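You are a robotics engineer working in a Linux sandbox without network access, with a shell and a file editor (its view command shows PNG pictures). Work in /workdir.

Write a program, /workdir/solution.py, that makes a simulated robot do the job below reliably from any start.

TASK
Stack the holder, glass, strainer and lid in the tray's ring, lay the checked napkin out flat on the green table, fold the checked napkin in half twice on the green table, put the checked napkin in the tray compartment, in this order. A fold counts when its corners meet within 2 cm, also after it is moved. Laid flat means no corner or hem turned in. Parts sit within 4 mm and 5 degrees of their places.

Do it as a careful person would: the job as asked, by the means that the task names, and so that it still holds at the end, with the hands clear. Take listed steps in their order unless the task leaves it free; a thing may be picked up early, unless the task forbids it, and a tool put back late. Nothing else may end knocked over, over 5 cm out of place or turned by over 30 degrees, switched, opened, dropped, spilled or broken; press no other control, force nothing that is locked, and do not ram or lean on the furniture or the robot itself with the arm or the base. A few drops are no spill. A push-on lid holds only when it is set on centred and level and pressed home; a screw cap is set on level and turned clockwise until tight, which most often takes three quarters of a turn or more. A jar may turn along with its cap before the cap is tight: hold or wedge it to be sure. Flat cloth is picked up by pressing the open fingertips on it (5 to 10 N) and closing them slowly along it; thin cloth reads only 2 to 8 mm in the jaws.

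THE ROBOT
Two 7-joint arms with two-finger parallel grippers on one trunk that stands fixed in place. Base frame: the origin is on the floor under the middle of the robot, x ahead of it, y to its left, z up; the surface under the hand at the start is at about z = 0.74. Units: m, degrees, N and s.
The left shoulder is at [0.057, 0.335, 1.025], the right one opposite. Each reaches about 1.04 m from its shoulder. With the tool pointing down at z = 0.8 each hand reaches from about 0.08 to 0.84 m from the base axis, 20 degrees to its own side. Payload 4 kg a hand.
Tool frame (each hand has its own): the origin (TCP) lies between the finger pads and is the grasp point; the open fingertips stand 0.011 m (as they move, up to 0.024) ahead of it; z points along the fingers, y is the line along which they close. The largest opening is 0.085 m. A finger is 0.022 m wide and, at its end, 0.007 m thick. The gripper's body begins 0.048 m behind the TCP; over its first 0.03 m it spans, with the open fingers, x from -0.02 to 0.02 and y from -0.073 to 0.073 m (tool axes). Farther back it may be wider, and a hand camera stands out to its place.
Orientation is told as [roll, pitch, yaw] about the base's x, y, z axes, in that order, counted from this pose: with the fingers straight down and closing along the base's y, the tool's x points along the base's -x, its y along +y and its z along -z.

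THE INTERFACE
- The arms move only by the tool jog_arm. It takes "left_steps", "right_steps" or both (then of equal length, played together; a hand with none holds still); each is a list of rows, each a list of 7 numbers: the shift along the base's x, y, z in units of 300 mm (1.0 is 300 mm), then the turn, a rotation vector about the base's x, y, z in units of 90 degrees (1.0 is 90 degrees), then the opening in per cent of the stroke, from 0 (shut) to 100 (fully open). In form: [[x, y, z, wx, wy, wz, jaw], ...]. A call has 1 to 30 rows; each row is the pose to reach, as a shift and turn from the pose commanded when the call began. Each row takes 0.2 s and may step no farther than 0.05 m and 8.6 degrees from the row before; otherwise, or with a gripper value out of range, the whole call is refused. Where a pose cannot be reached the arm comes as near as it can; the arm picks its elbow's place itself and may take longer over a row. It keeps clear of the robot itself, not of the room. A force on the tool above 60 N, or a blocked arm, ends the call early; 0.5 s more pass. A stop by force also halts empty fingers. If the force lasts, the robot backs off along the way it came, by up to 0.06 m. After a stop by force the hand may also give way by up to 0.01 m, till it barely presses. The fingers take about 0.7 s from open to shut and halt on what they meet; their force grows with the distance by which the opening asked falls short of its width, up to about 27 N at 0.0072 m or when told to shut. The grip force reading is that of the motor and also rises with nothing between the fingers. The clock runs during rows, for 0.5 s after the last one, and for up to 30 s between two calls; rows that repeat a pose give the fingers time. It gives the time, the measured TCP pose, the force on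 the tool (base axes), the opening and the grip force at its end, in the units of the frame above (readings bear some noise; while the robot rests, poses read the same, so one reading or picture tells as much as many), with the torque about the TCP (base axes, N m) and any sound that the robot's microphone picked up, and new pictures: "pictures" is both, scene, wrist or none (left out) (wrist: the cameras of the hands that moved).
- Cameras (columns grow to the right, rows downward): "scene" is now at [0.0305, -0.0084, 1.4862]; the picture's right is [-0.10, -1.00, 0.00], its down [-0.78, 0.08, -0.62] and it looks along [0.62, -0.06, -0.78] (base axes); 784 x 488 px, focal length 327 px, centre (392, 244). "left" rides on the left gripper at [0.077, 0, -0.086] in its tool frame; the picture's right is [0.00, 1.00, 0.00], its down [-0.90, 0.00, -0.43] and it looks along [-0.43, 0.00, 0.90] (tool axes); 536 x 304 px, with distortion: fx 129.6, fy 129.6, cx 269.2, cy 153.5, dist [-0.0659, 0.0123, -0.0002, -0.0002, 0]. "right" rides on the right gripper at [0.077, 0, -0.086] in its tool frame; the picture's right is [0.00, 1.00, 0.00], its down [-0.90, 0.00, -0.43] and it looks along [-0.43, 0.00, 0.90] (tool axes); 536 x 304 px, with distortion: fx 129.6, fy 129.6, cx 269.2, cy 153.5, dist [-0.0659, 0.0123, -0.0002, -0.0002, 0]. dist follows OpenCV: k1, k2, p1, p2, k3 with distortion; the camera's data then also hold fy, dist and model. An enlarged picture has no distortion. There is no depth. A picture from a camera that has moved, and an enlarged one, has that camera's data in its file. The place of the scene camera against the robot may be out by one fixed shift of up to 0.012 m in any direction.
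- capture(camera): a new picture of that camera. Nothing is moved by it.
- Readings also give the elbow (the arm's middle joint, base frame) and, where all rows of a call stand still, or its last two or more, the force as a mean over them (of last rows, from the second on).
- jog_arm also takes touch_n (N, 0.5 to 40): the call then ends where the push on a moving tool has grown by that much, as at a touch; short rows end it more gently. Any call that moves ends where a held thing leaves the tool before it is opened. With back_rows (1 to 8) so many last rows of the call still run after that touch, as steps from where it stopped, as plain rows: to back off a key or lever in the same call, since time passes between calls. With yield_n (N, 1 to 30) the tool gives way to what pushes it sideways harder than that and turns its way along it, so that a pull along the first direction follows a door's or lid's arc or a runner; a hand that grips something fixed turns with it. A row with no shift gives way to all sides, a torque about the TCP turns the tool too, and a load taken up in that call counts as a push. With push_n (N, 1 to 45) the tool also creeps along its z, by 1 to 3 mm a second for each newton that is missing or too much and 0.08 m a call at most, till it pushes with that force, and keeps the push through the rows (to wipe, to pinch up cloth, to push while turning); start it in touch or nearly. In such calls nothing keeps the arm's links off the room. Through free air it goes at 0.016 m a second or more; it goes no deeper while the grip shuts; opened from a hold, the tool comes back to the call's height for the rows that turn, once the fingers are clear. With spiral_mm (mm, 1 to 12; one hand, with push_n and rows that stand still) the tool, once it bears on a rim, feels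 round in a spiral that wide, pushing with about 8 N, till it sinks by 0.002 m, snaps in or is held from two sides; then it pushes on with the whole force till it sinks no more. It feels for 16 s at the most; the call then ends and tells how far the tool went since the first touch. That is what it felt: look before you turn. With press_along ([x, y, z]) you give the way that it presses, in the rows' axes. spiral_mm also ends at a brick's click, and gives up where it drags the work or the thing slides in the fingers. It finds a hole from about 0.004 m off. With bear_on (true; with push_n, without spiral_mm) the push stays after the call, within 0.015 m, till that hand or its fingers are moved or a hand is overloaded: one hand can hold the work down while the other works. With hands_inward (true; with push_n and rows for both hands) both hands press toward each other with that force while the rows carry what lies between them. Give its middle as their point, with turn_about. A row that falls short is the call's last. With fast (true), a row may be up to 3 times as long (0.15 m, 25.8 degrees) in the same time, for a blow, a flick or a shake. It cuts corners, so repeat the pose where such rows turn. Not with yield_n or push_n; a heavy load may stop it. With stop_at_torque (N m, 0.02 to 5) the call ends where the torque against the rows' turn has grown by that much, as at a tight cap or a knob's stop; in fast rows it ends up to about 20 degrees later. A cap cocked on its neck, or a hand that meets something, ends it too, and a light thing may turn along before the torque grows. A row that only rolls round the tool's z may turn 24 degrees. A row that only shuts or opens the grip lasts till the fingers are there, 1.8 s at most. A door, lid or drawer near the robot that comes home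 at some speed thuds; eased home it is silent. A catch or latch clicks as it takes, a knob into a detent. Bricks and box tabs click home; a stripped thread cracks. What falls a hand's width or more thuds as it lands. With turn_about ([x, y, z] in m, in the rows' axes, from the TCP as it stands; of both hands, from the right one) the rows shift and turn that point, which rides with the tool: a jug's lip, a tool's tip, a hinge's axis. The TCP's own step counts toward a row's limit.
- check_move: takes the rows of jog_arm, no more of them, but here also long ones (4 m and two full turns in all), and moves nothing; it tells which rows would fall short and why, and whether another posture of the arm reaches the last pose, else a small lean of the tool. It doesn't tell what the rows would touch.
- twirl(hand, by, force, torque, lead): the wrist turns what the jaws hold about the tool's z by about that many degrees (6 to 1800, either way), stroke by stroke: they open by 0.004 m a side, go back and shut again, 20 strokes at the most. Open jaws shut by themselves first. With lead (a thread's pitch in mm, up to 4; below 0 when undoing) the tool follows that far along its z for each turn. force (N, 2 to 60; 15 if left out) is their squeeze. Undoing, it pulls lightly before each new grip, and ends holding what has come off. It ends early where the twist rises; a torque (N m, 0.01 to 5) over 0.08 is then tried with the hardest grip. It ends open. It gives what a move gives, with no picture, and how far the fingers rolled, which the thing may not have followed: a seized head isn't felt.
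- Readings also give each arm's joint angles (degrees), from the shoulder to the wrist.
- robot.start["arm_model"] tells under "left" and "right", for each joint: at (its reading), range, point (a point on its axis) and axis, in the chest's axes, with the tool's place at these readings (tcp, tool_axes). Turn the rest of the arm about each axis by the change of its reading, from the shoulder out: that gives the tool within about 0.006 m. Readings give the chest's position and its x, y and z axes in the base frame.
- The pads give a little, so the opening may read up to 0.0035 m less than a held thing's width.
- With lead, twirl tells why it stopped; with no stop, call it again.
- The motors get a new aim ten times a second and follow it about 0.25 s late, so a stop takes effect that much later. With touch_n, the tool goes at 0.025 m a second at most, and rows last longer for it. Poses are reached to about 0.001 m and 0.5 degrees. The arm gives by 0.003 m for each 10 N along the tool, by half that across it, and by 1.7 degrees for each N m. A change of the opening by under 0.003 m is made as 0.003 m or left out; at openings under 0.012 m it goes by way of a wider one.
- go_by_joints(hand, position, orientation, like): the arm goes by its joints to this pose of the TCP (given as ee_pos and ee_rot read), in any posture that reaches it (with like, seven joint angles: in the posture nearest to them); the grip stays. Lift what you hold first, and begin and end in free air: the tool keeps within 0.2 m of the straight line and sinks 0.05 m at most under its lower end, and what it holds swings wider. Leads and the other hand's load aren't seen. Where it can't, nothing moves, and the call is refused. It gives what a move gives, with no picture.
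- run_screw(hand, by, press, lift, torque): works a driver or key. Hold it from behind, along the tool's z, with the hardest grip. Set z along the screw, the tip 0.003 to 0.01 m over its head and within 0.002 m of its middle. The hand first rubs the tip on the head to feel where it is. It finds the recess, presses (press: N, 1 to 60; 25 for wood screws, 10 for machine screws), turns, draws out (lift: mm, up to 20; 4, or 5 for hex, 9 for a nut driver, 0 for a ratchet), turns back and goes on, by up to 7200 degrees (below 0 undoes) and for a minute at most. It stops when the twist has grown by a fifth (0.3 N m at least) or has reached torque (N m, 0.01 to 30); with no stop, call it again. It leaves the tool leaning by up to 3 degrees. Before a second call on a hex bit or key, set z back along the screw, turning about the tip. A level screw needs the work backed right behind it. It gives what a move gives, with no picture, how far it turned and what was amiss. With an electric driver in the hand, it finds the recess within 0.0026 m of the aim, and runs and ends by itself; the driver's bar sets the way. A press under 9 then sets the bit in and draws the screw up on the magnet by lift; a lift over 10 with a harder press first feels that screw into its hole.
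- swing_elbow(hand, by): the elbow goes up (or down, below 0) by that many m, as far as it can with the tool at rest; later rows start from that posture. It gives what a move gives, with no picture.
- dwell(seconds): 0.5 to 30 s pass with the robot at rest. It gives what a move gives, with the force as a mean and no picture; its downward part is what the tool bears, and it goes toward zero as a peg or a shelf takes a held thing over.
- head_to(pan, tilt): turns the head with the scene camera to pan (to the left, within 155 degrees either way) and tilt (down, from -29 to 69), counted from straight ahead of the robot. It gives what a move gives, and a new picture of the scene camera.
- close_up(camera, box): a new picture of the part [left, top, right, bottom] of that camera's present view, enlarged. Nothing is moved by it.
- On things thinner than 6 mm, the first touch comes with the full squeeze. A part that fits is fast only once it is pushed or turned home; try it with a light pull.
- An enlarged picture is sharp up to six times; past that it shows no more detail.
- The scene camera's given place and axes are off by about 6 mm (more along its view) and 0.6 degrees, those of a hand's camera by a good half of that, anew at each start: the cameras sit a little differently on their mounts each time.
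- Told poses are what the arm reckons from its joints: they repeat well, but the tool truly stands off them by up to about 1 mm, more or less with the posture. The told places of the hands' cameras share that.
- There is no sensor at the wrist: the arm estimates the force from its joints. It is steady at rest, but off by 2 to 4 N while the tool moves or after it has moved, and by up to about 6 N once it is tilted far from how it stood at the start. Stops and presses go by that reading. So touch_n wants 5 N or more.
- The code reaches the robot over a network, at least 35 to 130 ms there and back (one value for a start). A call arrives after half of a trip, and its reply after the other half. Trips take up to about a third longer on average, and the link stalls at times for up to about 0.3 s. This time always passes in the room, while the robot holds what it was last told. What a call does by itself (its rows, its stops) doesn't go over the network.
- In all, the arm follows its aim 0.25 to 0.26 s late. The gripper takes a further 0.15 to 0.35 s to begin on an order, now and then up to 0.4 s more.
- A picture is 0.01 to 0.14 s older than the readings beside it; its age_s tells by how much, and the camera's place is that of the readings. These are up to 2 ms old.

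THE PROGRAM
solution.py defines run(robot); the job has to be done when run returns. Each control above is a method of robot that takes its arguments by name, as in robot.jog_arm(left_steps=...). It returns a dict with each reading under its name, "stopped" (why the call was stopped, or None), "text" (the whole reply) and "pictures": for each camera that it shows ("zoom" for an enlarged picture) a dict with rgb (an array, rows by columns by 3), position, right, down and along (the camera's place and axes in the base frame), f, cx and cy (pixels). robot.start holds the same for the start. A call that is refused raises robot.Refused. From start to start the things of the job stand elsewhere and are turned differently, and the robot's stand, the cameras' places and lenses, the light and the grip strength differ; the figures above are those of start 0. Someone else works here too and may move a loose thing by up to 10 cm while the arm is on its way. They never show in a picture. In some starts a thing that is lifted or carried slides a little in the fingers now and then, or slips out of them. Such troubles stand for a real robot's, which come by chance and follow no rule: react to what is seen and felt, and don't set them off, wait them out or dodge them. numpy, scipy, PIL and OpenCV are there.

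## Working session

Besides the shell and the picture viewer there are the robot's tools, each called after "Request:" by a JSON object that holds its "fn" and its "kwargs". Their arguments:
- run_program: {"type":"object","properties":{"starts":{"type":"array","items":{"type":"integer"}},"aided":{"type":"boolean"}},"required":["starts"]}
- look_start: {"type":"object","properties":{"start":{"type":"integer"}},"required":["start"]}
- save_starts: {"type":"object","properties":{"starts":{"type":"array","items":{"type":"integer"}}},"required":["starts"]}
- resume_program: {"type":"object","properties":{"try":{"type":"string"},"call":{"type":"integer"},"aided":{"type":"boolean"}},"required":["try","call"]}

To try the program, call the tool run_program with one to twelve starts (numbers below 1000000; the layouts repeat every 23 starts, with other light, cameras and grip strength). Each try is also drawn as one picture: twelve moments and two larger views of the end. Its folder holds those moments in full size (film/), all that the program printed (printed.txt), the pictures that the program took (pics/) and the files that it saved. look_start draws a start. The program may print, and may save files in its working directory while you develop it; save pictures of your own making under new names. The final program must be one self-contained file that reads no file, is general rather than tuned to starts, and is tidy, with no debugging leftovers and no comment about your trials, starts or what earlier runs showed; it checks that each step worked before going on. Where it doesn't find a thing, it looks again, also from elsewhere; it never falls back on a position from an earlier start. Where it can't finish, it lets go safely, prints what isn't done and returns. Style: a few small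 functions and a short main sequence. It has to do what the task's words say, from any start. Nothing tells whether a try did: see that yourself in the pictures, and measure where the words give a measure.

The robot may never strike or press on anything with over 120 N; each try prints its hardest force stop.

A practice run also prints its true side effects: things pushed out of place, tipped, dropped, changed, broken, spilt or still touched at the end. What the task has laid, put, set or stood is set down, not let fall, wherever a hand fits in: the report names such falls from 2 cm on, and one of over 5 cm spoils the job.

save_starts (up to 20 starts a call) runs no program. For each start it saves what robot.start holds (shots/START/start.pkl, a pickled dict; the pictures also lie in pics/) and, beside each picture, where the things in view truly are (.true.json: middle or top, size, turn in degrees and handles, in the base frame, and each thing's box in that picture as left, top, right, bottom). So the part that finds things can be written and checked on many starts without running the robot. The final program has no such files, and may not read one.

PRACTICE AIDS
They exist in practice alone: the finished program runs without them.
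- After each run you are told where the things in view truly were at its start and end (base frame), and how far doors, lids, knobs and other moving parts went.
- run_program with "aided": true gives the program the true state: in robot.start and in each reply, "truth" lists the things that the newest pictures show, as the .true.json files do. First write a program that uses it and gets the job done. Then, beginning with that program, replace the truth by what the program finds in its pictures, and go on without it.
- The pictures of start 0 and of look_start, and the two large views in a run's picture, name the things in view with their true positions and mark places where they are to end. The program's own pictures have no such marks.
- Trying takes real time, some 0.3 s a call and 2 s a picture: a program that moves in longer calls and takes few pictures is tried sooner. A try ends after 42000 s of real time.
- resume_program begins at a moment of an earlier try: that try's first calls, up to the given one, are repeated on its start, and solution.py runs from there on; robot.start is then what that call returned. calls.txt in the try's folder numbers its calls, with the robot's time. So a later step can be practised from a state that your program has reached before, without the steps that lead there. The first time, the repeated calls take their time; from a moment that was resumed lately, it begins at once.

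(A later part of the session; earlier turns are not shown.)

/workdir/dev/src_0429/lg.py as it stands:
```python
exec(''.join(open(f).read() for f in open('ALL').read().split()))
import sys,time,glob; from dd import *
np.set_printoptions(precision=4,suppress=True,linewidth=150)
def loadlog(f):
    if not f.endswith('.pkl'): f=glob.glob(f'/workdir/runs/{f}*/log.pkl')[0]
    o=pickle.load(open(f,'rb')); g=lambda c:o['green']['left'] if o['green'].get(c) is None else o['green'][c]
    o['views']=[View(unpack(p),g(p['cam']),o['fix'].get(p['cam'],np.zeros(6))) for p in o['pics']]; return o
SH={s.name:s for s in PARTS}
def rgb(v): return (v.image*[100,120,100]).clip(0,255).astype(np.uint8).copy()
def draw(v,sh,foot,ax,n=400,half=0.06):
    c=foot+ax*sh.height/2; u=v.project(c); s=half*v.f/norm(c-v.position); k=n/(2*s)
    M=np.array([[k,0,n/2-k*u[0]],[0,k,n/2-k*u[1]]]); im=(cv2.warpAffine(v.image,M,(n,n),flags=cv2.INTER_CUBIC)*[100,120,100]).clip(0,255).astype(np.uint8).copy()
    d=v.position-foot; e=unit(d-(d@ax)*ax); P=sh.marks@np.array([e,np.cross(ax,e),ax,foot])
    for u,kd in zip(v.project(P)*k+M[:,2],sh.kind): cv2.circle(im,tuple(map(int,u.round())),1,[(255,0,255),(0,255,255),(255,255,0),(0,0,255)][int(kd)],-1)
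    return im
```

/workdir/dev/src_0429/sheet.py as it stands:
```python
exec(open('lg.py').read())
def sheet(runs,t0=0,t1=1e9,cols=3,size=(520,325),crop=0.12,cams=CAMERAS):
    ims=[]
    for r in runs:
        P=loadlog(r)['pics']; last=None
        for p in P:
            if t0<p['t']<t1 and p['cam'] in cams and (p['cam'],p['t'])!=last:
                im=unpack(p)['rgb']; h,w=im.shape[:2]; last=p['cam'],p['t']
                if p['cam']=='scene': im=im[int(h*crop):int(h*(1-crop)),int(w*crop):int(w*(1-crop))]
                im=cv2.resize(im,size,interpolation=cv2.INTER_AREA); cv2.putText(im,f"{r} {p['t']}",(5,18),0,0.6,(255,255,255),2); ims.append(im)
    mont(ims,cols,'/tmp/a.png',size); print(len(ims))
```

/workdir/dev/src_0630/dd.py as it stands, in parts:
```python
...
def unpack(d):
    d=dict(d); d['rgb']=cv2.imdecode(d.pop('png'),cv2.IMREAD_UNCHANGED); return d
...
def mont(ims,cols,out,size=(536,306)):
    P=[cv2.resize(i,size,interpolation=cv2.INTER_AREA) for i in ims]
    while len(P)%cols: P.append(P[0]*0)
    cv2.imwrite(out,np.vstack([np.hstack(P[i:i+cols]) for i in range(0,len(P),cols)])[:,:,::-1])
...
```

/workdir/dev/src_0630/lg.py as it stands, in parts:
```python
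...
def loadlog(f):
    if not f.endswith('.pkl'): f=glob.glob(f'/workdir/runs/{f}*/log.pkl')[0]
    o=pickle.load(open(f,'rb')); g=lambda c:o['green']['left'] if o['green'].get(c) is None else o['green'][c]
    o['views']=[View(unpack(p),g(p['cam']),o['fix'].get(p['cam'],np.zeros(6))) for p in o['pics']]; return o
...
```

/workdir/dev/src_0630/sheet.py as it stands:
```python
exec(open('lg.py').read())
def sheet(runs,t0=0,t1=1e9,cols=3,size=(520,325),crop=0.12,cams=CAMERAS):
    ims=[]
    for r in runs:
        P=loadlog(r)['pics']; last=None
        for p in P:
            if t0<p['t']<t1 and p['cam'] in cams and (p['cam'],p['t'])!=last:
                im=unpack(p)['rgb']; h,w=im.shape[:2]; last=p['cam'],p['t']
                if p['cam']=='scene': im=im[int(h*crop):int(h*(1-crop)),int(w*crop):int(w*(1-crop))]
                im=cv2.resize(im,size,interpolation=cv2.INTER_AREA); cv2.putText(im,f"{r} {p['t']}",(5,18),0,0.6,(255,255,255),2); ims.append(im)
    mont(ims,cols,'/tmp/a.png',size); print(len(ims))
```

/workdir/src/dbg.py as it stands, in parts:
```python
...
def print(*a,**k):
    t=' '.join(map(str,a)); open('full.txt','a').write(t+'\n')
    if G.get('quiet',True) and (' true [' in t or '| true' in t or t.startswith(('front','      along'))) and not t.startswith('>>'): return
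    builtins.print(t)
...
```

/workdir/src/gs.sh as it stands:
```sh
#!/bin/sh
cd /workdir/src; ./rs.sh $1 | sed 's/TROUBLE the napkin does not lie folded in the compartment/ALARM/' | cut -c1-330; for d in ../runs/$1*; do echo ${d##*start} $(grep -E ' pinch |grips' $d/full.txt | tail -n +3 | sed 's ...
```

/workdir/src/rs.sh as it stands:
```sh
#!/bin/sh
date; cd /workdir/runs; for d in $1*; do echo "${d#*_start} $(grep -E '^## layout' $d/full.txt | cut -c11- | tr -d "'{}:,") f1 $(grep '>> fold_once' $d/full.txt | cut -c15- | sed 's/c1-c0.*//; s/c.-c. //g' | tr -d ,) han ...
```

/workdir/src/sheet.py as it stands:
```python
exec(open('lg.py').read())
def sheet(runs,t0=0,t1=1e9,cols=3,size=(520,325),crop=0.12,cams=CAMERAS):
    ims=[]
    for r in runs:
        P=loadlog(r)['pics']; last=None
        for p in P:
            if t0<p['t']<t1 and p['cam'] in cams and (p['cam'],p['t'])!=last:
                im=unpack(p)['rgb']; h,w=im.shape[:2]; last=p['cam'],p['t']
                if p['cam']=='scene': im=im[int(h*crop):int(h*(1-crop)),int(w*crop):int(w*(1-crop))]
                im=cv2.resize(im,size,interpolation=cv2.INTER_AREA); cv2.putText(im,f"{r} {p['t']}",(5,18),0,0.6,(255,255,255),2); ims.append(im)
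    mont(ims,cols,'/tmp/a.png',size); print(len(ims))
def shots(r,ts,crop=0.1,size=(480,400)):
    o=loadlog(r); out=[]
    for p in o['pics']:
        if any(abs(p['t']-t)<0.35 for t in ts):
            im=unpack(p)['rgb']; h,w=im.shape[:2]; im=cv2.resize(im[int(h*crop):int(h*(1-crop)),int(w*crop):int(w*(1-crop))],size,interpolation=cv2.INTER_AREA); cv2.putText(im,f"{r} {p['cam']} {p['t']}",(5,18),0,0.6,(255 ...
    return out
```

Request:
{"fn": "run_program", "kwargs": {"starts": [352,353,354,357,347,346,358,348,359,360,361,363], "aided": true}}

```text
start 352: the program ran to its end; ended at 166 s after 108 calls; force stops 0; side effects: none; picture: runs/096_start352/film.png
truly, at the start (base frame, m): glass holder middle [0.737, 0.384, 0.781], turned 103.0 degrees; tea glass middle [0.612, 0.44, 0.795], turned 26.0 degrees; tea strainer middle [0.5, 0.398, 0.783], turned -90.0 degrees; strainer lid middle [0.416, 0.385, 0.766], turned 75.0 degrees; checked napkin middle [0.581, -0.125, 0.751], its own corners [[0.513, 0.02, 0.741], [0.383, -0.137, 0.741], [0.66, -0.237, 0.741], [0.778, -0.106, 0.741]], 57% lying open; green table top [0.715, 0.11, 0.74], turned -90.0 degrees; tray compartment top [0.528, 0.195, 0.746], turned -90.0 degrees; narrow board middle [0.58, 0.4, 0.746], turned -90.0 degrees; tea tray middle [0.58, 0.195, 0.75], turned -90.0 degrees
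truly, at the end (base frame, m): glass holder middle [0.737, 0.384, 0.781], turned 103.0 degrees; tea glass middle [0.612, 0.44, 0.795], turned 26.0 degrees; tea strainer middle [0.5, 0.398, 0.783], turned -90.0 degrees; strainer lid middle [0.416, 0.385, 0.766], turned 75.0 degrees; checked napkin middle [0.528, 0.212, 0.749], its own corners [[0.456, 0.13, 0.747], [0.458, 0.136, 0.751], [0.459, 0.133, 0.751], [0.454, 0.131, 0.747]], 26% lying open; green table top [0.715, 0.11, 0.74], turned -90.0 degrees; tray compartment top [0.527, 0.195, 0.746], turned -90.0 degrees; narrow board middle [0.58, 0.4, 0.746], turned -90.0 degrees

start 353: the program ran to its end; ended at 218 s after 146 calls; force stops 0; side effects: none; picture: runs/096_start353/film.png
truly, at the start (base frame, m): glass holder middle [0.71, 0.41, 0.781], turned -175.0 degrees; tea glass middle [0.607, 0.386, 0.795], turned -93.0 degrees; tea strainer middle [0.524, 0.389, 0.783], turned -93.0 degrees; strainer lid middle [0.405, 0.379, 0.764], turned -83.0 degrees; checked napkin middle [0.64, -0.091, 0.752], its own corners [[0.557, 0.015, 0.741], [0.445, -0.126, 0.741], [0.732, -0.193, 0.741], [0.834, -0.049, 0.741]], 56% lying open; green table top [0.715, 0.11, 0.74], turned -90.0 degrees; tray compartment top [0.528, 0.195, 0.746], turned -90.0 degrees; narrow board middle [0.579, 0.387, 0.746], turned -93.0 degrees; tea tray middle [0.58, 0.195, 0.75], turned -90.0 degrees
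truly, at the end (base frame, m): glass holder middle [0.71, 0.41, 0.781], turned -175.0 degrees; tea glass middle [0.607, 0.386, 0.795], turned -93.0 degrees; tea strainer middle [0.524, 0.389, 0.783], turned -93.0 degrees; strainer lid middle [0.405, 0.379, 0.764], turned -83.0 degrees; checked napkin middle [0.526, 0.209, 0.749], its own corners [[0.447, 0.132, 0.748], [0.458, 0.131, 0.751], [0.458, 0.132, 0.749], [0.451, 0.131, 0.748]], 27% lying open; green table top [0.715, 0.11, 0.74], turned -90.0 degrees; tray compartment top [0.527, 0.195, 0.746], turned -90.0 degrees; narrow board middle [0.579, 0.387, 0.746], turned -93.0 degrees

start 354: the program ran to its end; ended at 210 s after 144 calls; force stops 0; side effects: none; picture: runs/096_start354/film.png
truly, at the start (base frame, m): glass holder middle [0.715, 0.295, 0.781], turned 126.0 degrees; tea glass middle [0.617, 0.291, 0.795], turned -89.0 degrees; tea strainer middle [0.509, 0.339, 0.783], turned -1.0 degrees; strainer lid middle [0.416, 0.312, 0.764], turned -89.0 degrees; checked napkin middle [0.666, -0.23, 0.751], its own corners [[0.591, -0.117, 0.74], [0.469, -0.248, 0.741], [0.751, -0.339, 0.741], [0.862, -0.201, 0.741]], 56% lying open; green table top [0.715, 0.01, 0.74], turned -90.0 degrees; tray compartment top [0.528, 0.095, 0.746], turned -90.0 degrees; narrow board middle [0.589, 0.291, 0.746], turned -89.0 degrees; tea tray middle [0.58, 0.095, 0.75], turned -90.0 degrees
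truly, at the end (base frame, m): glass holder middle [0.715, 0.295, 0.781], turned 126.0 degrees; tea glass middle [0.617, 0.291, 0.795], turned -89.0 degrees; tea strainer middle [0.509, 0.339, 0.783], turned -1.0 degrees; strainer lid middle [0.416, 0.312, 0.764], turned -89.0 degrees; checked napkin middle [0.525, 0.105, 0.748], its own corners [[0.449, 0.031, 0.747], [0.456, 0.024, 0.75], [0.459, 0.028, 0.749], [0.446, 0.029, 0.748]], 27% lying open; green table top [0.715, 0.01, 0.74], turned -90.0 degrees; tray compartment top [0.528, 0.095, 0.746], turned -90.0 degrees; narrow board middle [0.589, 0.291, 0.746], turned -89.0 degrees

start 357: the program ran to its end; ended at 152 s after 105 calls; force stops 0; side effects: none; picture: runs/096_start357/film.png
truly, at the start (base frame, m): glass holder middle [0.774, 0.299, 0.781], turned 52.0 degrees; tea glass middle [0.666, 0.276, 0.795], turned 157.0 degrees; tea strainer middle [0.568, 0.302, 0.783], turned -88.0 degrees; strainer lid middle [0.478, 0.36, 0.763], turned 128.0 degrees; checked napkin middle [0.677, -0.258, 0.752], its own corners [[0.564, -0.18, 0.74], [0.504, -0.352, 0.741], [0.796, -0.327, 0.741], [0.849, -0.158, 0.741]], 57% lying open; green table top [0.765, 0.01, 0.74], turned -90.0 degrees; tray compartment top [0.578, 0.095, 0.746], turned -90.0 degrees; narrow board middle [0.623, 0.304, 0.746], turned -88.0 degrees; tea tray middle [0.63, 0.095, 0.75], turned -90.0 degrees
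truly, at the end (base frame, m): glass holder middle [0.774, 0.299, 0.781], turned 52.0 degrees; tea glass middle [0.666, 0.276, 0.795], turned 157.0 degrees; tea strainer middle [0.568, 0.302, 0.783], turned -88.0 degrees; strainer lid middle [0.478, 0.36, 0.763], turned 128.0 degrees; checked napkin middle [0.572, 0.101, 0.749], its own corners [[0.503, 0.024, 0.747], [0.484, 0.047, 0.748], [0.5, 0.025, 0.75], [0.495, 0.023, 0.747]], 27% lying open; green table top [0.765, 0.01, 0.74], turned -90.0 degrees; tray compartment top [0.578, 0.095, 0.746], turned -90.0 degrees; narrow board middle [0.623, 0.304, 0.746], turned -88.0 degrees

start 347: the program ran to its end; ended at 211 s after 142 calls; force stops 0; side effects: none; picture: runs/096_start347/film.png
truly, at the start (base frame, m): glass holder middle [0.749, 0.306, 0.781], turned 66.0 degrees; tea glass middle [0.658, 0.25, 0.795], turned -90.0 degrees; tea strainer middle [0.575, 0.25, 0.783], turned -90.0 degrees; strainer lid middle [0.496, 0.31, 0.763], turned -103.0 degrees; checked napkin middle [0.634, -0.294, 0.752], its own corners [[0.567, -0.177, 0.741], [0.437, -0.3, 0.741], [0.71, -0.409, 0.741], [0.832, -0.28, 0.741]], 56% lying open; green table top [0.765, -0.04, 0.74], turned -90.0 degrees; tray compartment top [0.578, 0.045, 0.746], turned -90.0 degrees; narrow board middle [0.63, 0.25, 0.746], turned -90.0 degrees; tea tray middle [0.63, 0.045, 0.75], turned -90.0 degrees
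truly, at the end (base frame, m): glass holder middle [0.749, 0.306, 0.781], turned 66.0 degrees; tea glass middle [0.658, 0.25, 0.795], turned -90.0 degrees; tea strainer middle [0.575, 0.25, 0.783], turned -90.0 degrees; strainer lid middle [0.496, 0.31, 0.763], turned -103.0 degrees; checked napkin middle [0.573, 0.05, 0.749], its own corners [[0.501, -0.027, 0.747], [0.504, -0.031, 0.751], [0.504, -0.027, 0.749], [0.499, -0.029, 0.748]], 27% lying open; green table top [0.765, -0.04, 0.74], turned -90.0 degrees; tray compartment top [0.578, 0.045, 0.746], turned -90.0 degrees; narrow board middle [0.63, 0.25, 0.746], turned -90.0 degrees

start 346: the program ran to its end; ended at 215 s after 144 calls; force stops 0; side effects: none; picture: runs/096_start346/film.png
truly, at the start (base frame, m): glass holder middle [0.712, 0.372, 0.774], turned 6.0 degrees; tea glass middle [0.578, 0.415, 0.795], turned -13.0 degrees; tea strainer middle [0.47, 0.384, 0.783], turned -90.0 degrees; strainer lid middle [0.389, 0.403, 0.766], turned 74.0 degrees; checked napkin middle [0.562, -0.107, 0.751], its own corners [[0.485, 0.031, 0.741], [0.366, -0.135, 0.741], [0.649, -0.214, 0.741], [0.757, -0.072, 0.741]], 57% lying open; green table top [0.665, 0.11, 0.74], turned -90.0 degrees; tray compartment top [0.478, 0.195, 0.746], turned -90.0 degrees; narrow board middle [0.525, 0.384, 0.746], turned -90.0 degrees; tea tray middle [0.53, 0.195, 0.75], turned -90.0 degrees
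truly, at the end (base frame, m): glass holder middle [0.712, 0.372, 0.774], turned 6.0 degrees; tea glass middle [0.578, 0.415, 0.795], turned -13.0 degrees; tea strainer middle [0.47, 0.384, 0.783], turned -90.0 degrees; strainer lid middle [0.389, 0.403, 0.766], turned 74.0 degrees; checked napkin middle [0.477, 0.207, 0.748], its own corners [[0.403, 0.129, 0.747], [0.408, 0.126, 0.751], [0.409, 0.13, 0.75], [0.402, 0.129, 0.748]], 26% lying open; green table top [0.665, 0.11, 0.74], turned -90.0 degrees; tray compartment top [0.478, 0.195, 0.746], turned -90.0 degrees; narrow board middle [0.525, 0.384, 0.746], turned -90.0 degrees

start 358: the program ran to its end; ended at 166 s after 110 calls; force stops 0; side effects: none; picture: runs/096_start358/film.png
truly, at the start (base frame, m): glass holder middle [0.77, 0.455, 0.781], turned 69.0 degrees; tea glass middle [0.665, 0.453, 0.795], turned -23.0 degrees; tea strainer middle [0.564, 0.425, 0.783], turned 158.0 degrees; strainer lid middle [0.464, 0.401, 0.766], turned 140.0 degrees; checked napkin middle [0.675, -0.157, 0.751], its own corners [[0.626, -0.03, 0.74], [0.479, -0.138, 0.741], [0.734, -0.281, 0.741], [0.873, -0.17, 0.741]], 57% lying open; green table top [0.765, 0.11, 0.74], turned -90.0 degrees; tray compartment top [0.578, 0.195, 0.746], turned -90.0 degrees; narrow board middle [0.628, 0.409, 0.746], turned -86.0 degrees; tea tray middle [0.63, 0.195, 0.75], turned -90.0 degrees
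truly, at the end (base frame, m): glass holder middle [0.77, 0.455, 0.781], turned 69.0 degrees; tea glass middle [0.665, 0.453, 0.795], turned -23.0 degrees; tea strainer middle [0.564, 0.425, 0.783], turned 158.0 degrees; strainer lid middle [0.464, 0.401, 0.766], turned 140.0 degrees; checked napkin middle [0.656, -0.234, 0.747], its own corners [[0.733, -0.286, 0.742], [0.737, -0.308, 0.743], [0.729, -0.322, 0.742], [0.729, -0.299, 0.741]], 27% lying open; green table top [0.765, 0.11, 0.74], turned -90.0 degrees; tray compartment top [0.578, 0.195, 0.746], turned -90.0 degrees; narrow board middle [0.628, 0.409, 0.746], turned -86.0 degrees
TROUBLE the fingers do not get hold of the folded napkin

start 348: the program ran to its end; ended at 197 s after 144 calls; force stops 0; side effects: none; picture: runs/096_start348/film.png
truly, at the start (base frame, m): glass holder middle [0.725, 0.345, 0.781], turned -28.0 degrees; tea glass middle [0.616, 0.324, 0.795], turned -86.0 degrees; tea strainer middle [0.533, 0.319, 0.783], turned -86.0 degrees; strainer lid middle [0.447, 0.345, 0.766], turned 120.0 degrees; checked napkin middle [0.639, -0.208, 0.752], its own corners [[0.576, -0.089, 0.74], [0.441, -0.213, 0.741], [0.714, -0.323, 0.741], [0.837, -0.195, 0.741]], 56% lying open; green table top [0.715, 0.01, 0.74], turned -90.0 degrees; tray compartment top [0.528, 0.095, 0.746], turned -90.0 degrees; narrow board middle [0.588, 0.322, 0.746], turned -86.0 degrees; tea tray middle [0.58, 0.095, 0.75], turned -90.0 degrees
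truly, at the end (base frame, m): glass holder middle [0.725, 0.345, 0.781], turned -28.0 degrees; tea glass middle [0.616, 0.324, 0.795], turned -86.0 degrees; tea strainer middle [0.533, 0.319, 0.783], turned -86.0 degrees; strainer lid middle [0.447, 0.345, 0.766], turned 120.0 degrees; checked napkin middle [0.527, 0.11, 0.749], its own corners [[0.452, 0.028, 0.748], [0.463, 0.032, 0.751], [0.465, 0.031, 0.75], [0.454, 0.027, 0.748]], 27% lying open; green table top [0.715, 0.01, 0.74], turned -90.0 degrees; tray compartment top [0.528, 0.095, 0.746], turned -90.0 degrees; narrow board middle [0.588, 0.322, 0.746], turned -86.0 degrees

start 359: the program ran to its end; ended at 248 s after 173 calls; force stops 0; side effects: none; picture: runs/096_start359/film.png
truly, at the start (base frame, m): glass holder middle [0.764, 0.26, 0.781], turned -87.0 degrees; tea glass middle [0.672, 0.261, 0.795], turned -87.0 degrees; tea strainer middle [0.589, 0.257, 0.783], turned -87.0 degrees; strainer lid middle [0.481, 0.268, 0.766], turned 101.0 degrees; checked napkin middle [0.684, -0.291, 0.752], its own corners [[0.587, -0.195, 0.741], [0.495, -0.349, 0.741], [0.787, -0.382, 0.741], [0.871, -0.226, 0.741]], 57% lying open; green table top [0.765, -0.04, 0.74], turned -90.0 degrees; tray compartment top [0.578, 0.045, 0.746], turned -90.0 degrees; narrow board middle [0.644, 0.259, 0.746], turned -87.0 degrees; tea tray middle [0.63, 0.045, 0.75], turned -90.0 degrees
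truly, at the end (base frame, m): glass holder middle [0.764, 0.26, 0.781], turned -87.0 degrees; tea glass middle [0.672, 0.261, 0.795], turned -87.0 degrees; tea strainer middle [0.589, 0.257, 0.783], turned -87.0 degrees; strainer lid middle [0.481, 0.268, 0.766], turned 101.0 degrees; checked napkin middle [0.609, -0.273, 0.742], its own corners [[0.452, -0.347, 0.741], [0.765, -0.35, 0.745], [0.762, -0.35, 0.741], [0.45, -0.345, 0.741]], 51% lying open; green table top [0.765, -0.04, 0.74], turned -90.0 degrees; tray compartment top [0.578, 0.045, 0.746], turned -90.0 degrees; tea tray middle [0.63, 0.045, 0.75], turned -90.0 degrees; narrow board middle [0.644, 0.259, 0.746], turned -87.0 degrees
TROUBLE the fingers do not get hold of the napkin

start 360: the program ran to its end; ended at 160 s after 105 calls; force stops 0; side effects: none; picture: runs/096_start360/film.png
truly, at the start (base frame, m): glass holder middle [0.69, 0.277, 0.781], turned -94.0 degrees; tea glass middle [0.608, 0.27, 0.795], turned 1.0 degrees; tea strainer middle [0.516, 0.293, 0.783], turned -94.0 degrees; strainer lid middle [0.441, 0.298, 0.766], turned -94.0 degrees; checked napkin middle [0.603, -0.328, 0.752], its own corners [[0.53, -0.214, 0.74], [0.406, -0.346, 0.741], [0.685, -0.437, 0.741], [0.799, -0.302, 0.741]], 57% lying open; green table top [0.715, -0.04, 0.74], turned -90.0 degrees; tray compartment top [0.528, 0.045, 0.746], turned -90.0 degrees; narrow board middle [0.571, 0.29, 0.746], turned -94.0 degrees; tea tray middle [0.58, 0.045, 0.75], turned -90.0 degrees
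truly, at the end (base frame, m): glass holder middle [0.69, 0.277, 0.781], turned -94.0 degrees; tea glass middle [0.608, 0.27, 0.795], turned 1.0 degrees; tea strainer middle [0.516, 0.293, 0.783], turned -94.0 degrees; strainer lid middle [0.441, 0.298, 0.766], turned -94.0 degrees; checked napkin middle [0.522, 0.056, 0.749], its own corners [[0.447, -0.019, 0.747], [0.451, -0.024, 0.751], [0.452, -0.021, 0.749], [0.444, -0.022, 0.748]], 27% lying open; green table top [0.715, -0.04, 0.74], turned -90.0 degrees; tray compartment top [0.527, 0.045, 0.746], turned -90.0 degrees; narrow board middle [0.571, 0.29, 0.746], turned -94.0 degrees

start 361: the program ran to its end; ended at 231 s after 150 calls; force stops 0; side effects: none; picture: runs/096_start361/film.png
truly, at the start (base frame, m): glass holder middle [0.771, 0.412, 0.78], turned 177.0 degrees; tea glass middle [0.633, 0.53, 0.769], turned -175.0 degrees; tea strainer middle [0.545, 0.398, 0.783], turned -89.0 degrees; strainer lid middle [0.461, 0.374, 0.766], turned 121.0 degrees; checked napkin middle [0.626, -0.146, 0.752], its own corners [[0.54, -0.042, 0.741], [0.433, -0.187, 0.741], [0.721, -0.245, 0.741], [0.818, -0.098, 0.741]], 56% lying open; green table top [0.715, 0.11, 0.74], turned -90.0 degrees; tray compartment top [0.528, 0.195, 0.746], turned -90.0 degrees; narrow board middle [0.6, 0.399, 0.746], turned -89.0 degrees; tea tray middle [0.58, 0.195, 0.75], turned -90.0 degrees
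truly, at the end (base frame, m): glass holder middle [0.771, 0.412, 0.78], turned 177.0 degrees; tea glass middle [0.633, 0.53, 0.769], turned -175.0 degrees; tea strainer middle [0.545, 0.398, 0.783], turned -89.0 degrees; strainer lid middle [0.461, 0.374, 0.766], turned 121.0 degrees; checked napkin middle [0.526, 0.207, 0.749], its own corners [[0.451, 0.13, 0.747], [0.459, 0.128, 0.75], [0.461, 0.128, 0.749], [0.448, 0.128, 0.748]], 27% lying open; green table top [0.715, 0.11, 0.74], turned -90.0 degrees; tray compartment top [0.527, 0.195, 0.746], turned -90.0 degrees; narrow board middle [0.6, 0.399, 0.746], turned -89.0 degrees

start 363: the program ran to its end; ended at 208 s after 142 calls; force stops 0; side effects: none; picture: runs/096_start363/film.png
truly, at the start (base frame, m): glass holder middle [0.75, 0.275, 0.779], turned -130.0 degrees; tea glass middle [0.632, 0.266, 0.795], turned -11.0 degrees; tea strainer middle [0.518, 0.256, 0.783], turned -95.0 degrees; strainer lid middle [0.443, 0.262, 0.766], turned -95.0 degrees; checked napkin middle [0.634, -0.264, 0.751], its own corners [[0.577, -0.142, 0.741], [0.436, -0.257, 0.741], [0.7, -0.382, 0.741], [0.832, -0.264, 0.741]], 56% lying open; green table top [0.715, -0.04, 0.74], turned -90.0 degrees; tray compartment top [0.528, 0.045, 0.746], turned -90.0 degrees; narrow board middle [0.572, 0.251, 0.746], turned -95.0 degrees; tea tray middle [0.58, 0.045, 0.75], turned -90.0 degrees
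truly, at the end (base frame, m): glass holder middle [0.75, 0.275, 0.779], turned -130.0 degrees; tea glass middle [0.632, 0.266, 0.795], turned -11.0 degrees; tea strainer middle [0.518, 0.256, 0.783], turned -95.0 degrees; strainer lid middle [0.443, 0.262, 0.766], turned -95.0 degrees; checked napkin middle [0.521, 0.058, 0.749], its own corners [[0.443, -0.017, 0.747], [0.45, -0.018, 0.751], [0.452, -0.017, 0.749], [0.442, -0.02, 0.748]], 27% lying open; green table top [0.715, -0.04, 0.74], turned -90.0 degrees; tray compartment top [0.528, 0.045, 0.746], turned -90.0 degrees; narrow board middle [0.572, 0.251, 0.746], turned -95.0 degrees
```

```bash
cd /workdir/src; ./gs.sh 096; for s in 358 359; do echo == $s; awk '/== fold_once/{f=1} f' ../runs/096_start$s/full.txt | grep -vE ' true \[|^ +seen|^   trace|along \[-' | cut -c1-170 | head -34; done
```

```text
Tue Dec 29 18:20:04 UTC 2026
346 1 lose left f1 [0 0 -1] [1 2 -1]  hang  [0 0 3] [0 5 0] [15 4 -3]  straight [[2 -1] [-1 1] [318 -4]]|fold2 top 14 [-1 0 3] [-2 5 1] max 8|final [0 -1 3] [-1 6 5] max 7|box [[-81 88] [-79 -66] [83 -63] [72 96]]|
347 2 lose right f1 [0 -7 0] [3 -1 -2]  hang  [3 0 -6] [1 5 0] [24 4 -7]  straight [[1 -4] [0 -1] [317 -2]]|fold2 top 15 [2 3 6] [-3 0 -2] max 7|final [2 0 4] [-2 3 3] max 6|box [[-87 80] [-83 -73] [78 -69] [71 87]]|
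348 3 lose right f1 [1 -5 0] [7 3 -1]  hang  [0 7 -7] [1 7 -5] [11 8 -2]  straight [[3 -2] [2 1] [316 2]]|fold2 top 17 [2 2 1] [2 6 2] max 7|final [1 -3 -4] [2 13 11] max 13|box [[-89 86] [-80 -67] [92 -51] [68 100]]|
352 7 lose no f1 [1 -4 0] [3 0 0]  hang  [1 5 -5] [1 5 -3] [8 6 -2]  fold2 top 16 [-1 -3 2] [-2 2 -1] max 7|final [-1 -3 -6] [-2 3 2] max 8|box [[-79 89] [-77 -65] [91 -55] [75 100]]|
353 8 lose right f1 [2 -7 0] [6 1 -1]  hang  [2 7 -6] [2 5 -5] [19 12 -2]  straight [[2 -2] [4 1] [315 7]]|fold2 top 16 [2 1 0] [3 8 8] max 9|final [1 0 1] [4 11 11] max 11|box [[-83 89] [-85 -64] [85 -59] [72 97]]|
354 9 lose left f1 [-5 -6 -1] [1 0 -1]  hang  [1 -3 -3] [2 8 -2] [7 2 -9]  straight [[1 -6] [-2 0] [316 -3]]|fold2 top 17 [3 9 11] [-4 9 3] max 14|final [2 3 7] [-3 10 7] max 13|box [[-84 85] [-85 -66] [83 -64] [72 91]]|
357 12 lose no f1 [-5 -9 -1] [2 0 -5]  hang  [-2 -6 -5] [1 6 -3] [23 -3 -3]  fold2 top 14 [2 -1 3] [-9 -5 -9] max 12|final [1 -1 -22] [-8 -3 -20] max 30|box [[-82 85] [-87 -72] [71 -73] [71 83]]|
358 13 lose no f1 [3 -8 0] [3 0 -3]  hang  [0 -21 -3] [-3 -17 1] [9 -31 -7]  fold2 top 42 [-4 -4 4] [-13 -36 -22] max 36|final [13 36 22] [-4 -3 5] max 36|box [[-32 -31] [-42 -187] [97 -191] [120 -36]]|TROUBLE the fingers do not get hold of the folded napkin|
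359 14 lose left f1 [-4 -3 -1] [1 0 -4]  hang  [0 -1 -1] [0 -2 1] [-16 -310 -4]  straight [[-1 -2] [-3 -1] [316 -10]]|straight [[1 -2] [-4 -3] [315 -3]]|straight [[-2 2] [-3 0] [313 -3]]|fold2 top 13 [-2 310 313] [2 -3 -3] max 315|TROUBLE the fingers do not get hold of the napkin|
360 15 lose no f1 [0 -7 0] [4 1 -1]  hang  [1 0 -8] [1 4 -3] [12 5 -5]  fold2 top 16 [5 5 6] [-2 3 1] max 7|final [3 2 5] [-3 5 4] max 8|box [[-87 87] [-86 -66] [80 -66] [70 91]]|
361 16 lose right f1 [1 -4 0] [9 2 -1]  hang  [4 -2 4] [-10 7 -8] [26 7 0]  straight [[3 -3] [5 1] [314 2]]|fold2 top 18 [2 7 4] [-3 6 2] max 10|final [2 2 2] [-3 10 8] max 13|box [[-86 87] [-83 -67] [84 -62] [71 94]]|
363 18 lose left f1 [2 -11 1] [5 1 0]  hang  [8 6 -8] [1 6 -3] [15 10 -4]  straight [[1 -4] [3 1] [315 -2]]|fold2 top 16 [4 1 2] [-2 4 2] max 7|final [3 0 1] [-1 9 7] max 10|box [[-88 89] [-89 -64] [77 -62] [70 93]]|
346 True [(23 28.6 7.2) (17 28.3 4.1)] True [(41 3.0 5.8) (2 27.5 4.7)] grips [(41 2.5) (2 27.8)]True [(32 17.5 3.4)]
347 True [(59 3.5 5.8) (16 28.3 4.9)] True [(31 6.0 3.8) (16 28.7 4.8)] grips [(31 6.0) (16 28.8)]True [(27 29.0 3.9)]
348 True [(24 30.7 3.5) (15 26.8 3.7)] True [(24 31.1 5.0) (15 31.0 4.3)] grips [(24 30.6) (15 30.9)]True [(8 27.1 7.0)]
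352 True [(36 9.3 5.0) (15 25.2 2.8)] grips [(36 9.3) (15 24.7)]True [(71 3.0 5.0)]
353 True [(28 14.7 6.7) (15 44.2 3.1)] True [(24 44.9 5.7) (15 44.6 0.7)] grips [(24 44.8) (15 44.8)]True [(28 44.9 7.7)]
354 True [(24 44.4 3.6) (17 44.6 3.1)] True [(24 45.1 4.9) (17 44.7 2.9)] grips [(24 45.4) (17 44.9)]True [(27 45.0 3.1)]
357 True [(27 14.0 4.4) (17 39.7 4.0)] grips [(27 13.8) (17 40.2)]True [(27 18.4 8.4)]
358 True [(19 35.9 5.6) (15 34.3 5.1)] grips [(19 35.5) (15 34.9)]
359 False [(0.0252 0.1 0.8) (0.0256 0.1 0.1)] False [(0.0256 0.0 -0.8) (0.0256 0.1 0.3)] True [(36 6.7 3.8) (24 27.2 3.9)]
360 True [(24 38.6 6.8) (16 38.7 -1.7)] grips [(24 38.9) (16 38.6)]True [(32 25.7 3.2)]
361 True [(36 4.2 7.0) (17 26.7 0.5)] True [(36 9.7 7.2) (2 25.8 0.3)] grips [(33 9.1) (2 26.6)]True [(33 26.7 2.2)]
363 True [(39 3.1 6.7) (17 29.8 -0.8)] True [(39 5.3 6.5) (17 29.6 4.8)] grips [(31 2.7) (17 30.2)]True [(31 29.5 3.3)]
== 358
89.1 == fold_once done; real 489
>> fold_once: c3-c0 [3, -8, 0] c2-c1 [3, 0, -3] c1-c0 [318, -13, 4] c2-c0 [321, -13, 1] max 321
93.0 sight -0.19 shift [[2.3, 2.8], [-0.4, 1.7]] ends [[0.5934, -0.1748], [0.5884, -0.3362]]
      stagger [-11.3 -11.2]
101.1 pinch True [(0.0019, 35.9, 5.6), (0.0015, 34.3, 5.1)] drift [-0.9, 1.6]
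>> hang: c3-c0 [0, -21, -3] c2-c1 [-3, -17, 1] c1-c0 [9, -31, -7] c2-c0 [6, -48, -6] max 49
      grips [(0.0019, 35.5), (0.0015, 34.9)]
116.0 == fold_again done; real 670
>> fold_again: c3-c0 [-4, -13, -1] c2-c1 [-8, -14, -1] c1-c0 [4, -22, 1] c2-c0 [-4, -36, 0] max 36
118.6   elbow right [ 0.28 -0.32  1.38] [ 0.28 -0.34  1.39]
## final along [13, 36, 22] lat [-4, -3, 5] max 36
## box [[-32, -31], [-42, -187], [97, -191], [120, -36]]
TROUBLE the fingers do not get hold of the folded napkin
real 787.739173412323
== 359
88.7 == fold_once done; real 522
>> fold_once: c3-c0 [-4, -3, -1] c2-c1 [1, 0, -4] c1-c0 [313, -2, 3] c2-c0 [314, -2, -1] max 318
91.4   elbow right [ 0.31 -0.3   1.36] [ 0.31 -0.33  1.37]
94.7 sight -0.19 shift [[1.7, 2.0], [0.1, -0.3]] ends [[0.5917, -0.1844], [0.5921, -0.3451]]
      stagger [-13.4 -13.7]
110.7 pinch False [(0.0252, 0.1, 0.8), (0.0256, 0.1, 0.1)] drift [0.1, -0.9]
>> lost: c3-c0 [1, -4, 0] c2-c1 [-3, -1, -2] c1-c0 [297, -30, 2] c2-c0 [294, -31, 0] max 299
>> straight: c3-c0 [-1, -2, -1] c2-c1 [-3, -1, -5] c1-c0 [316, -10, 4] c2-c0 [313, -11, -1] max 317
## straight [[-1, -2], [-3, -1], [316, -10]]
145.8 sight -0.19 shift [[-0.4, 1.5], [-2.1, 0.6]] ends [[0.6104, -0.198], [0.6071, -0.3559]]
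      stagger [11.2 12. ]
161.8 pinch False [(0.0256, 0.0, -0.8), (0.0256, 0.1, 0.3)] drift [-0.4, -0.1]
>> lost: c3-c0 [1, -2, 0] c2-c1 [-5, -2, -4] c1-c0 [291, -9, 4] c2-c0 [286, -11, 0] max 291
>> straight: c3-c0 [1, -2, 0] c2-c1 [-4, -3, -5] c1-c0 [315, -3, 5] c2-c0 [311, -6, 0] max 315
## straight [[1, -2], [-4, -3], [315, -3]]
198.4 sight -0.19 shift [[0.9, 0.4], [-1.1, 0.6]] ends [[0.6074, -0.1972], [0.6076, -0.3532]]
      stagger [8.3 9.6]
210.2 pinch True [(0.0036, 6.7, 3.8), (0.0024, 27.2, 3.9)] drift [0.7, -0.1]
>> lost: c3-c0 [-2, 2, 0] c2-c1 [-3, -1, -4] c1-c0 [278, 5, 4] c2-c0 [275, 4, 0] max 280
>> straight: c3-c0 [-2, 2, 0] c2-c1 [-3, 0, -4] c1-c0 [313, -3, 4] c2-c0 [310, -3, 0] max 315
## straight [[-2, 2], [-3, 0], [313, -3]]
TROUBLE the fingers do not get hold of the napkin
real 1444.0125799179077
```

```bash
cd /workdir/src; for s in 357 358 359; do echo == $s; awk '/== fold_once/{f=1} f' ../runs/096_start$s/full.txt | grep -E '^   trace|>> (sco|put|fold_ag)| pinch |along \[' | cut -c1-130 | head -24; done; python3 - <<'EOF'
from sheet import *
ims=[]
for r,t0,t1 in (('096_start357',112,200),('096_start358',88,120),('096_start359',88,112)):
    o=loadlog(r); last=None
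    for p in o['pics']:
        if t0<p['t']<t1 and (p['cam'],p['t'])!=last:
            last=p['cam'],p['t']; im=unpack(p)['rgb']; h,w=im.shape[:2]
            if p['cam']=='scene': im=im[int(h*.15):int(h*.85),int(w*.2):int(w*.8)]
            im=cv2.resize(im,(400,290),interpolation=cv2.INTER_AREA); cv2.putText(im,f"{r[-3:]} {p['cam']} {p['t']}",(5,18),0,0.6,(255,255,255),2); ims.append(im)
print(len(ims)); mont(ims[:20],4,'/tmp/a.png',(400,290))
EOF
```

```text
== 357
   trace 92.8 [(26, 208, 1, 8, 3.4), (26, 204, 2, 10, 2.1)]
   trace 94.2 [(18, 147, 0, 8, 3.2), (18, 145, 1, 10, 1.9)]
   trace 100.0 [(0, 27, 14, 4, 2.9), (0, 17, 40, 4, 1.6)]
100.0 pinch True [(0.0027, 14.0, 4.4), (0.0017, 39.7, 4.0)] drift [0.5, 1.6]
      along [-139.0, 143.0, 143.0, -141.0]
>> fold_again: c3-c0 [2, -9, 0] c2-c1 [-4, 4, -5] c1-c0 [3, -9, 7] c2-c0 [-1, -5, 2] max 12
## fold2 top 14 along [2, -1, 3] lat [-9, -5, -9] max 12
   trace 129.0 [(30, 256, 0, 1, 236.3), (26, 229, 3, 10, 2.8)]
   trace 130.5 [(30, 256, 0, 1, 236.3), (18, 132, 2, 5, 1.6)]
   trace 131.4 [(30, 256, 0, 1, 236.3), (10, 92, 5, 9, 2.9)]
   trace 137.2 [(30, 256, 0, 1, 236.2), (0, 27, 18, 8, 5.8)]
137.2 pinch True [(0.0027, 18.4, 8.4)] drift [22.7]
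      along [137.0, 119.0, 137.0, 140.0]
>> scooped: c3-c0 [3, -8, 0] c2-c1 [18, 12, -4] c1-c0 [-18, -17, 7] c2-c0 [0, -5, 3] max 26
>> put_away: c3-c0 [-8, -1, 0] c2-c1 [16, -22, 2] c1-c0 [-19, 23, 1] c2-c0 [-3, 1, 3] max 30
## final along [1, -1, -22] lat [-8, -3, -20] max 30
== 358
   trace 97.8 [(26, 223, 3, 9, 4.0), (26, 211, 1, 11, 1.6)]
   trace 99.3 [(18, 139, 2, 8, 3.5), (18, 143, 1, 10, 1.4)]
   trace 101.1 [(0, 19, 36, 6, 3.3), (0, 15, 34, 5, 1.2)]
101.1 pinch True [(0.0019, 35.9, 5.6), (0.0015, 34.3, 5.1)] drift [-0.9, 1.6]
      along [-145.0, 141.0, 144.0, -137.0]
>> fold_again: c3-c0 [-4, -13, -1] c2-c1 [-8, -14, -1] c1-c0 [4, -22, 1] c2-c0 [-4, -36, 0] max 36
## fold2 top 42 along [-4, -4, 4] lat [-13, -36, -22] max 36
## final along [13, 36, 22] lat [-4, -3, 5] max 36
== 359
   trace 99.9 [(26, 224, 2, 8, 3.9), (26, 228, 2, 8, 1.8)]
   trace 101.4 [(18, 148, 1, 9, 3.6), (18, 152, 1, 7, 1.6)]
   trace 107.2 [(0, 12, 0, 6, 3.1), (0, 12, 3, 4, 1.2)]
   trace 109.0 [(0, 12, 1, 6, 3.1), (0, 8, 28, 0, 1.7)]
   trace 110.7 [(30, 252, 0, 1, 33.0), (30, 256, 0, 0, 34.3)]
110.7 pinch False [(0.0252, 0.1, 0.8), (0.0256, 0.1, 0.1)] drift [0.1, -0.9]
      along [-152.0, 145.0, 142.0, -151.0]
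   trace 151.4 [(26, 228, 2, 9, 3.8), (26, 216, 2, 10, 1.5)]
   trace 152.4 [(18, 152, 2, 8, 3.6), (18, 152, 1, 9, 1.4)]
   trace 158.2 [(0, 28, 28, 6, 3.2), (0, 16, 4, 5, 1.1)]
   trace 160.2 [(0, 28, 28, 6, 3.2), (0, 8, 28, 0, 1.5)]
   trace 161.8 [(30, 256, 0, -1, 32.2), (30, 256, 0, 0, 33.9)]
161.8 pinch False [(0.0256, 0.0, -0.8), (0.0256, 0.1, 0.3)] drift [-0.4, -0.1]
      along [-147.0, 144.0, 139.0, -146.0]
   trace 202.9 [(26, 228, 0, 8, 3.8), (26, 224, 1, 8, 2.4)]
   trace 204.4 [(18, 148, 1, 7, 3.5), (18, 148, 1, 8, 2.1)]
   trace 210.2 [(0, 36, 7, 4, 3.1), (0, 24, 27, 4, 1.5)]
210.2 pinch True [(0.0036, 6.7, 3.8), (0.0024, 27.2, 3.9)] drift [0.7, -0.1]
      along [-139.0, 141.0, 139.0, -142.0]
## fold2 top 13 along [-2, 310, 313] lat [2, -3, -3] max 315
19
```

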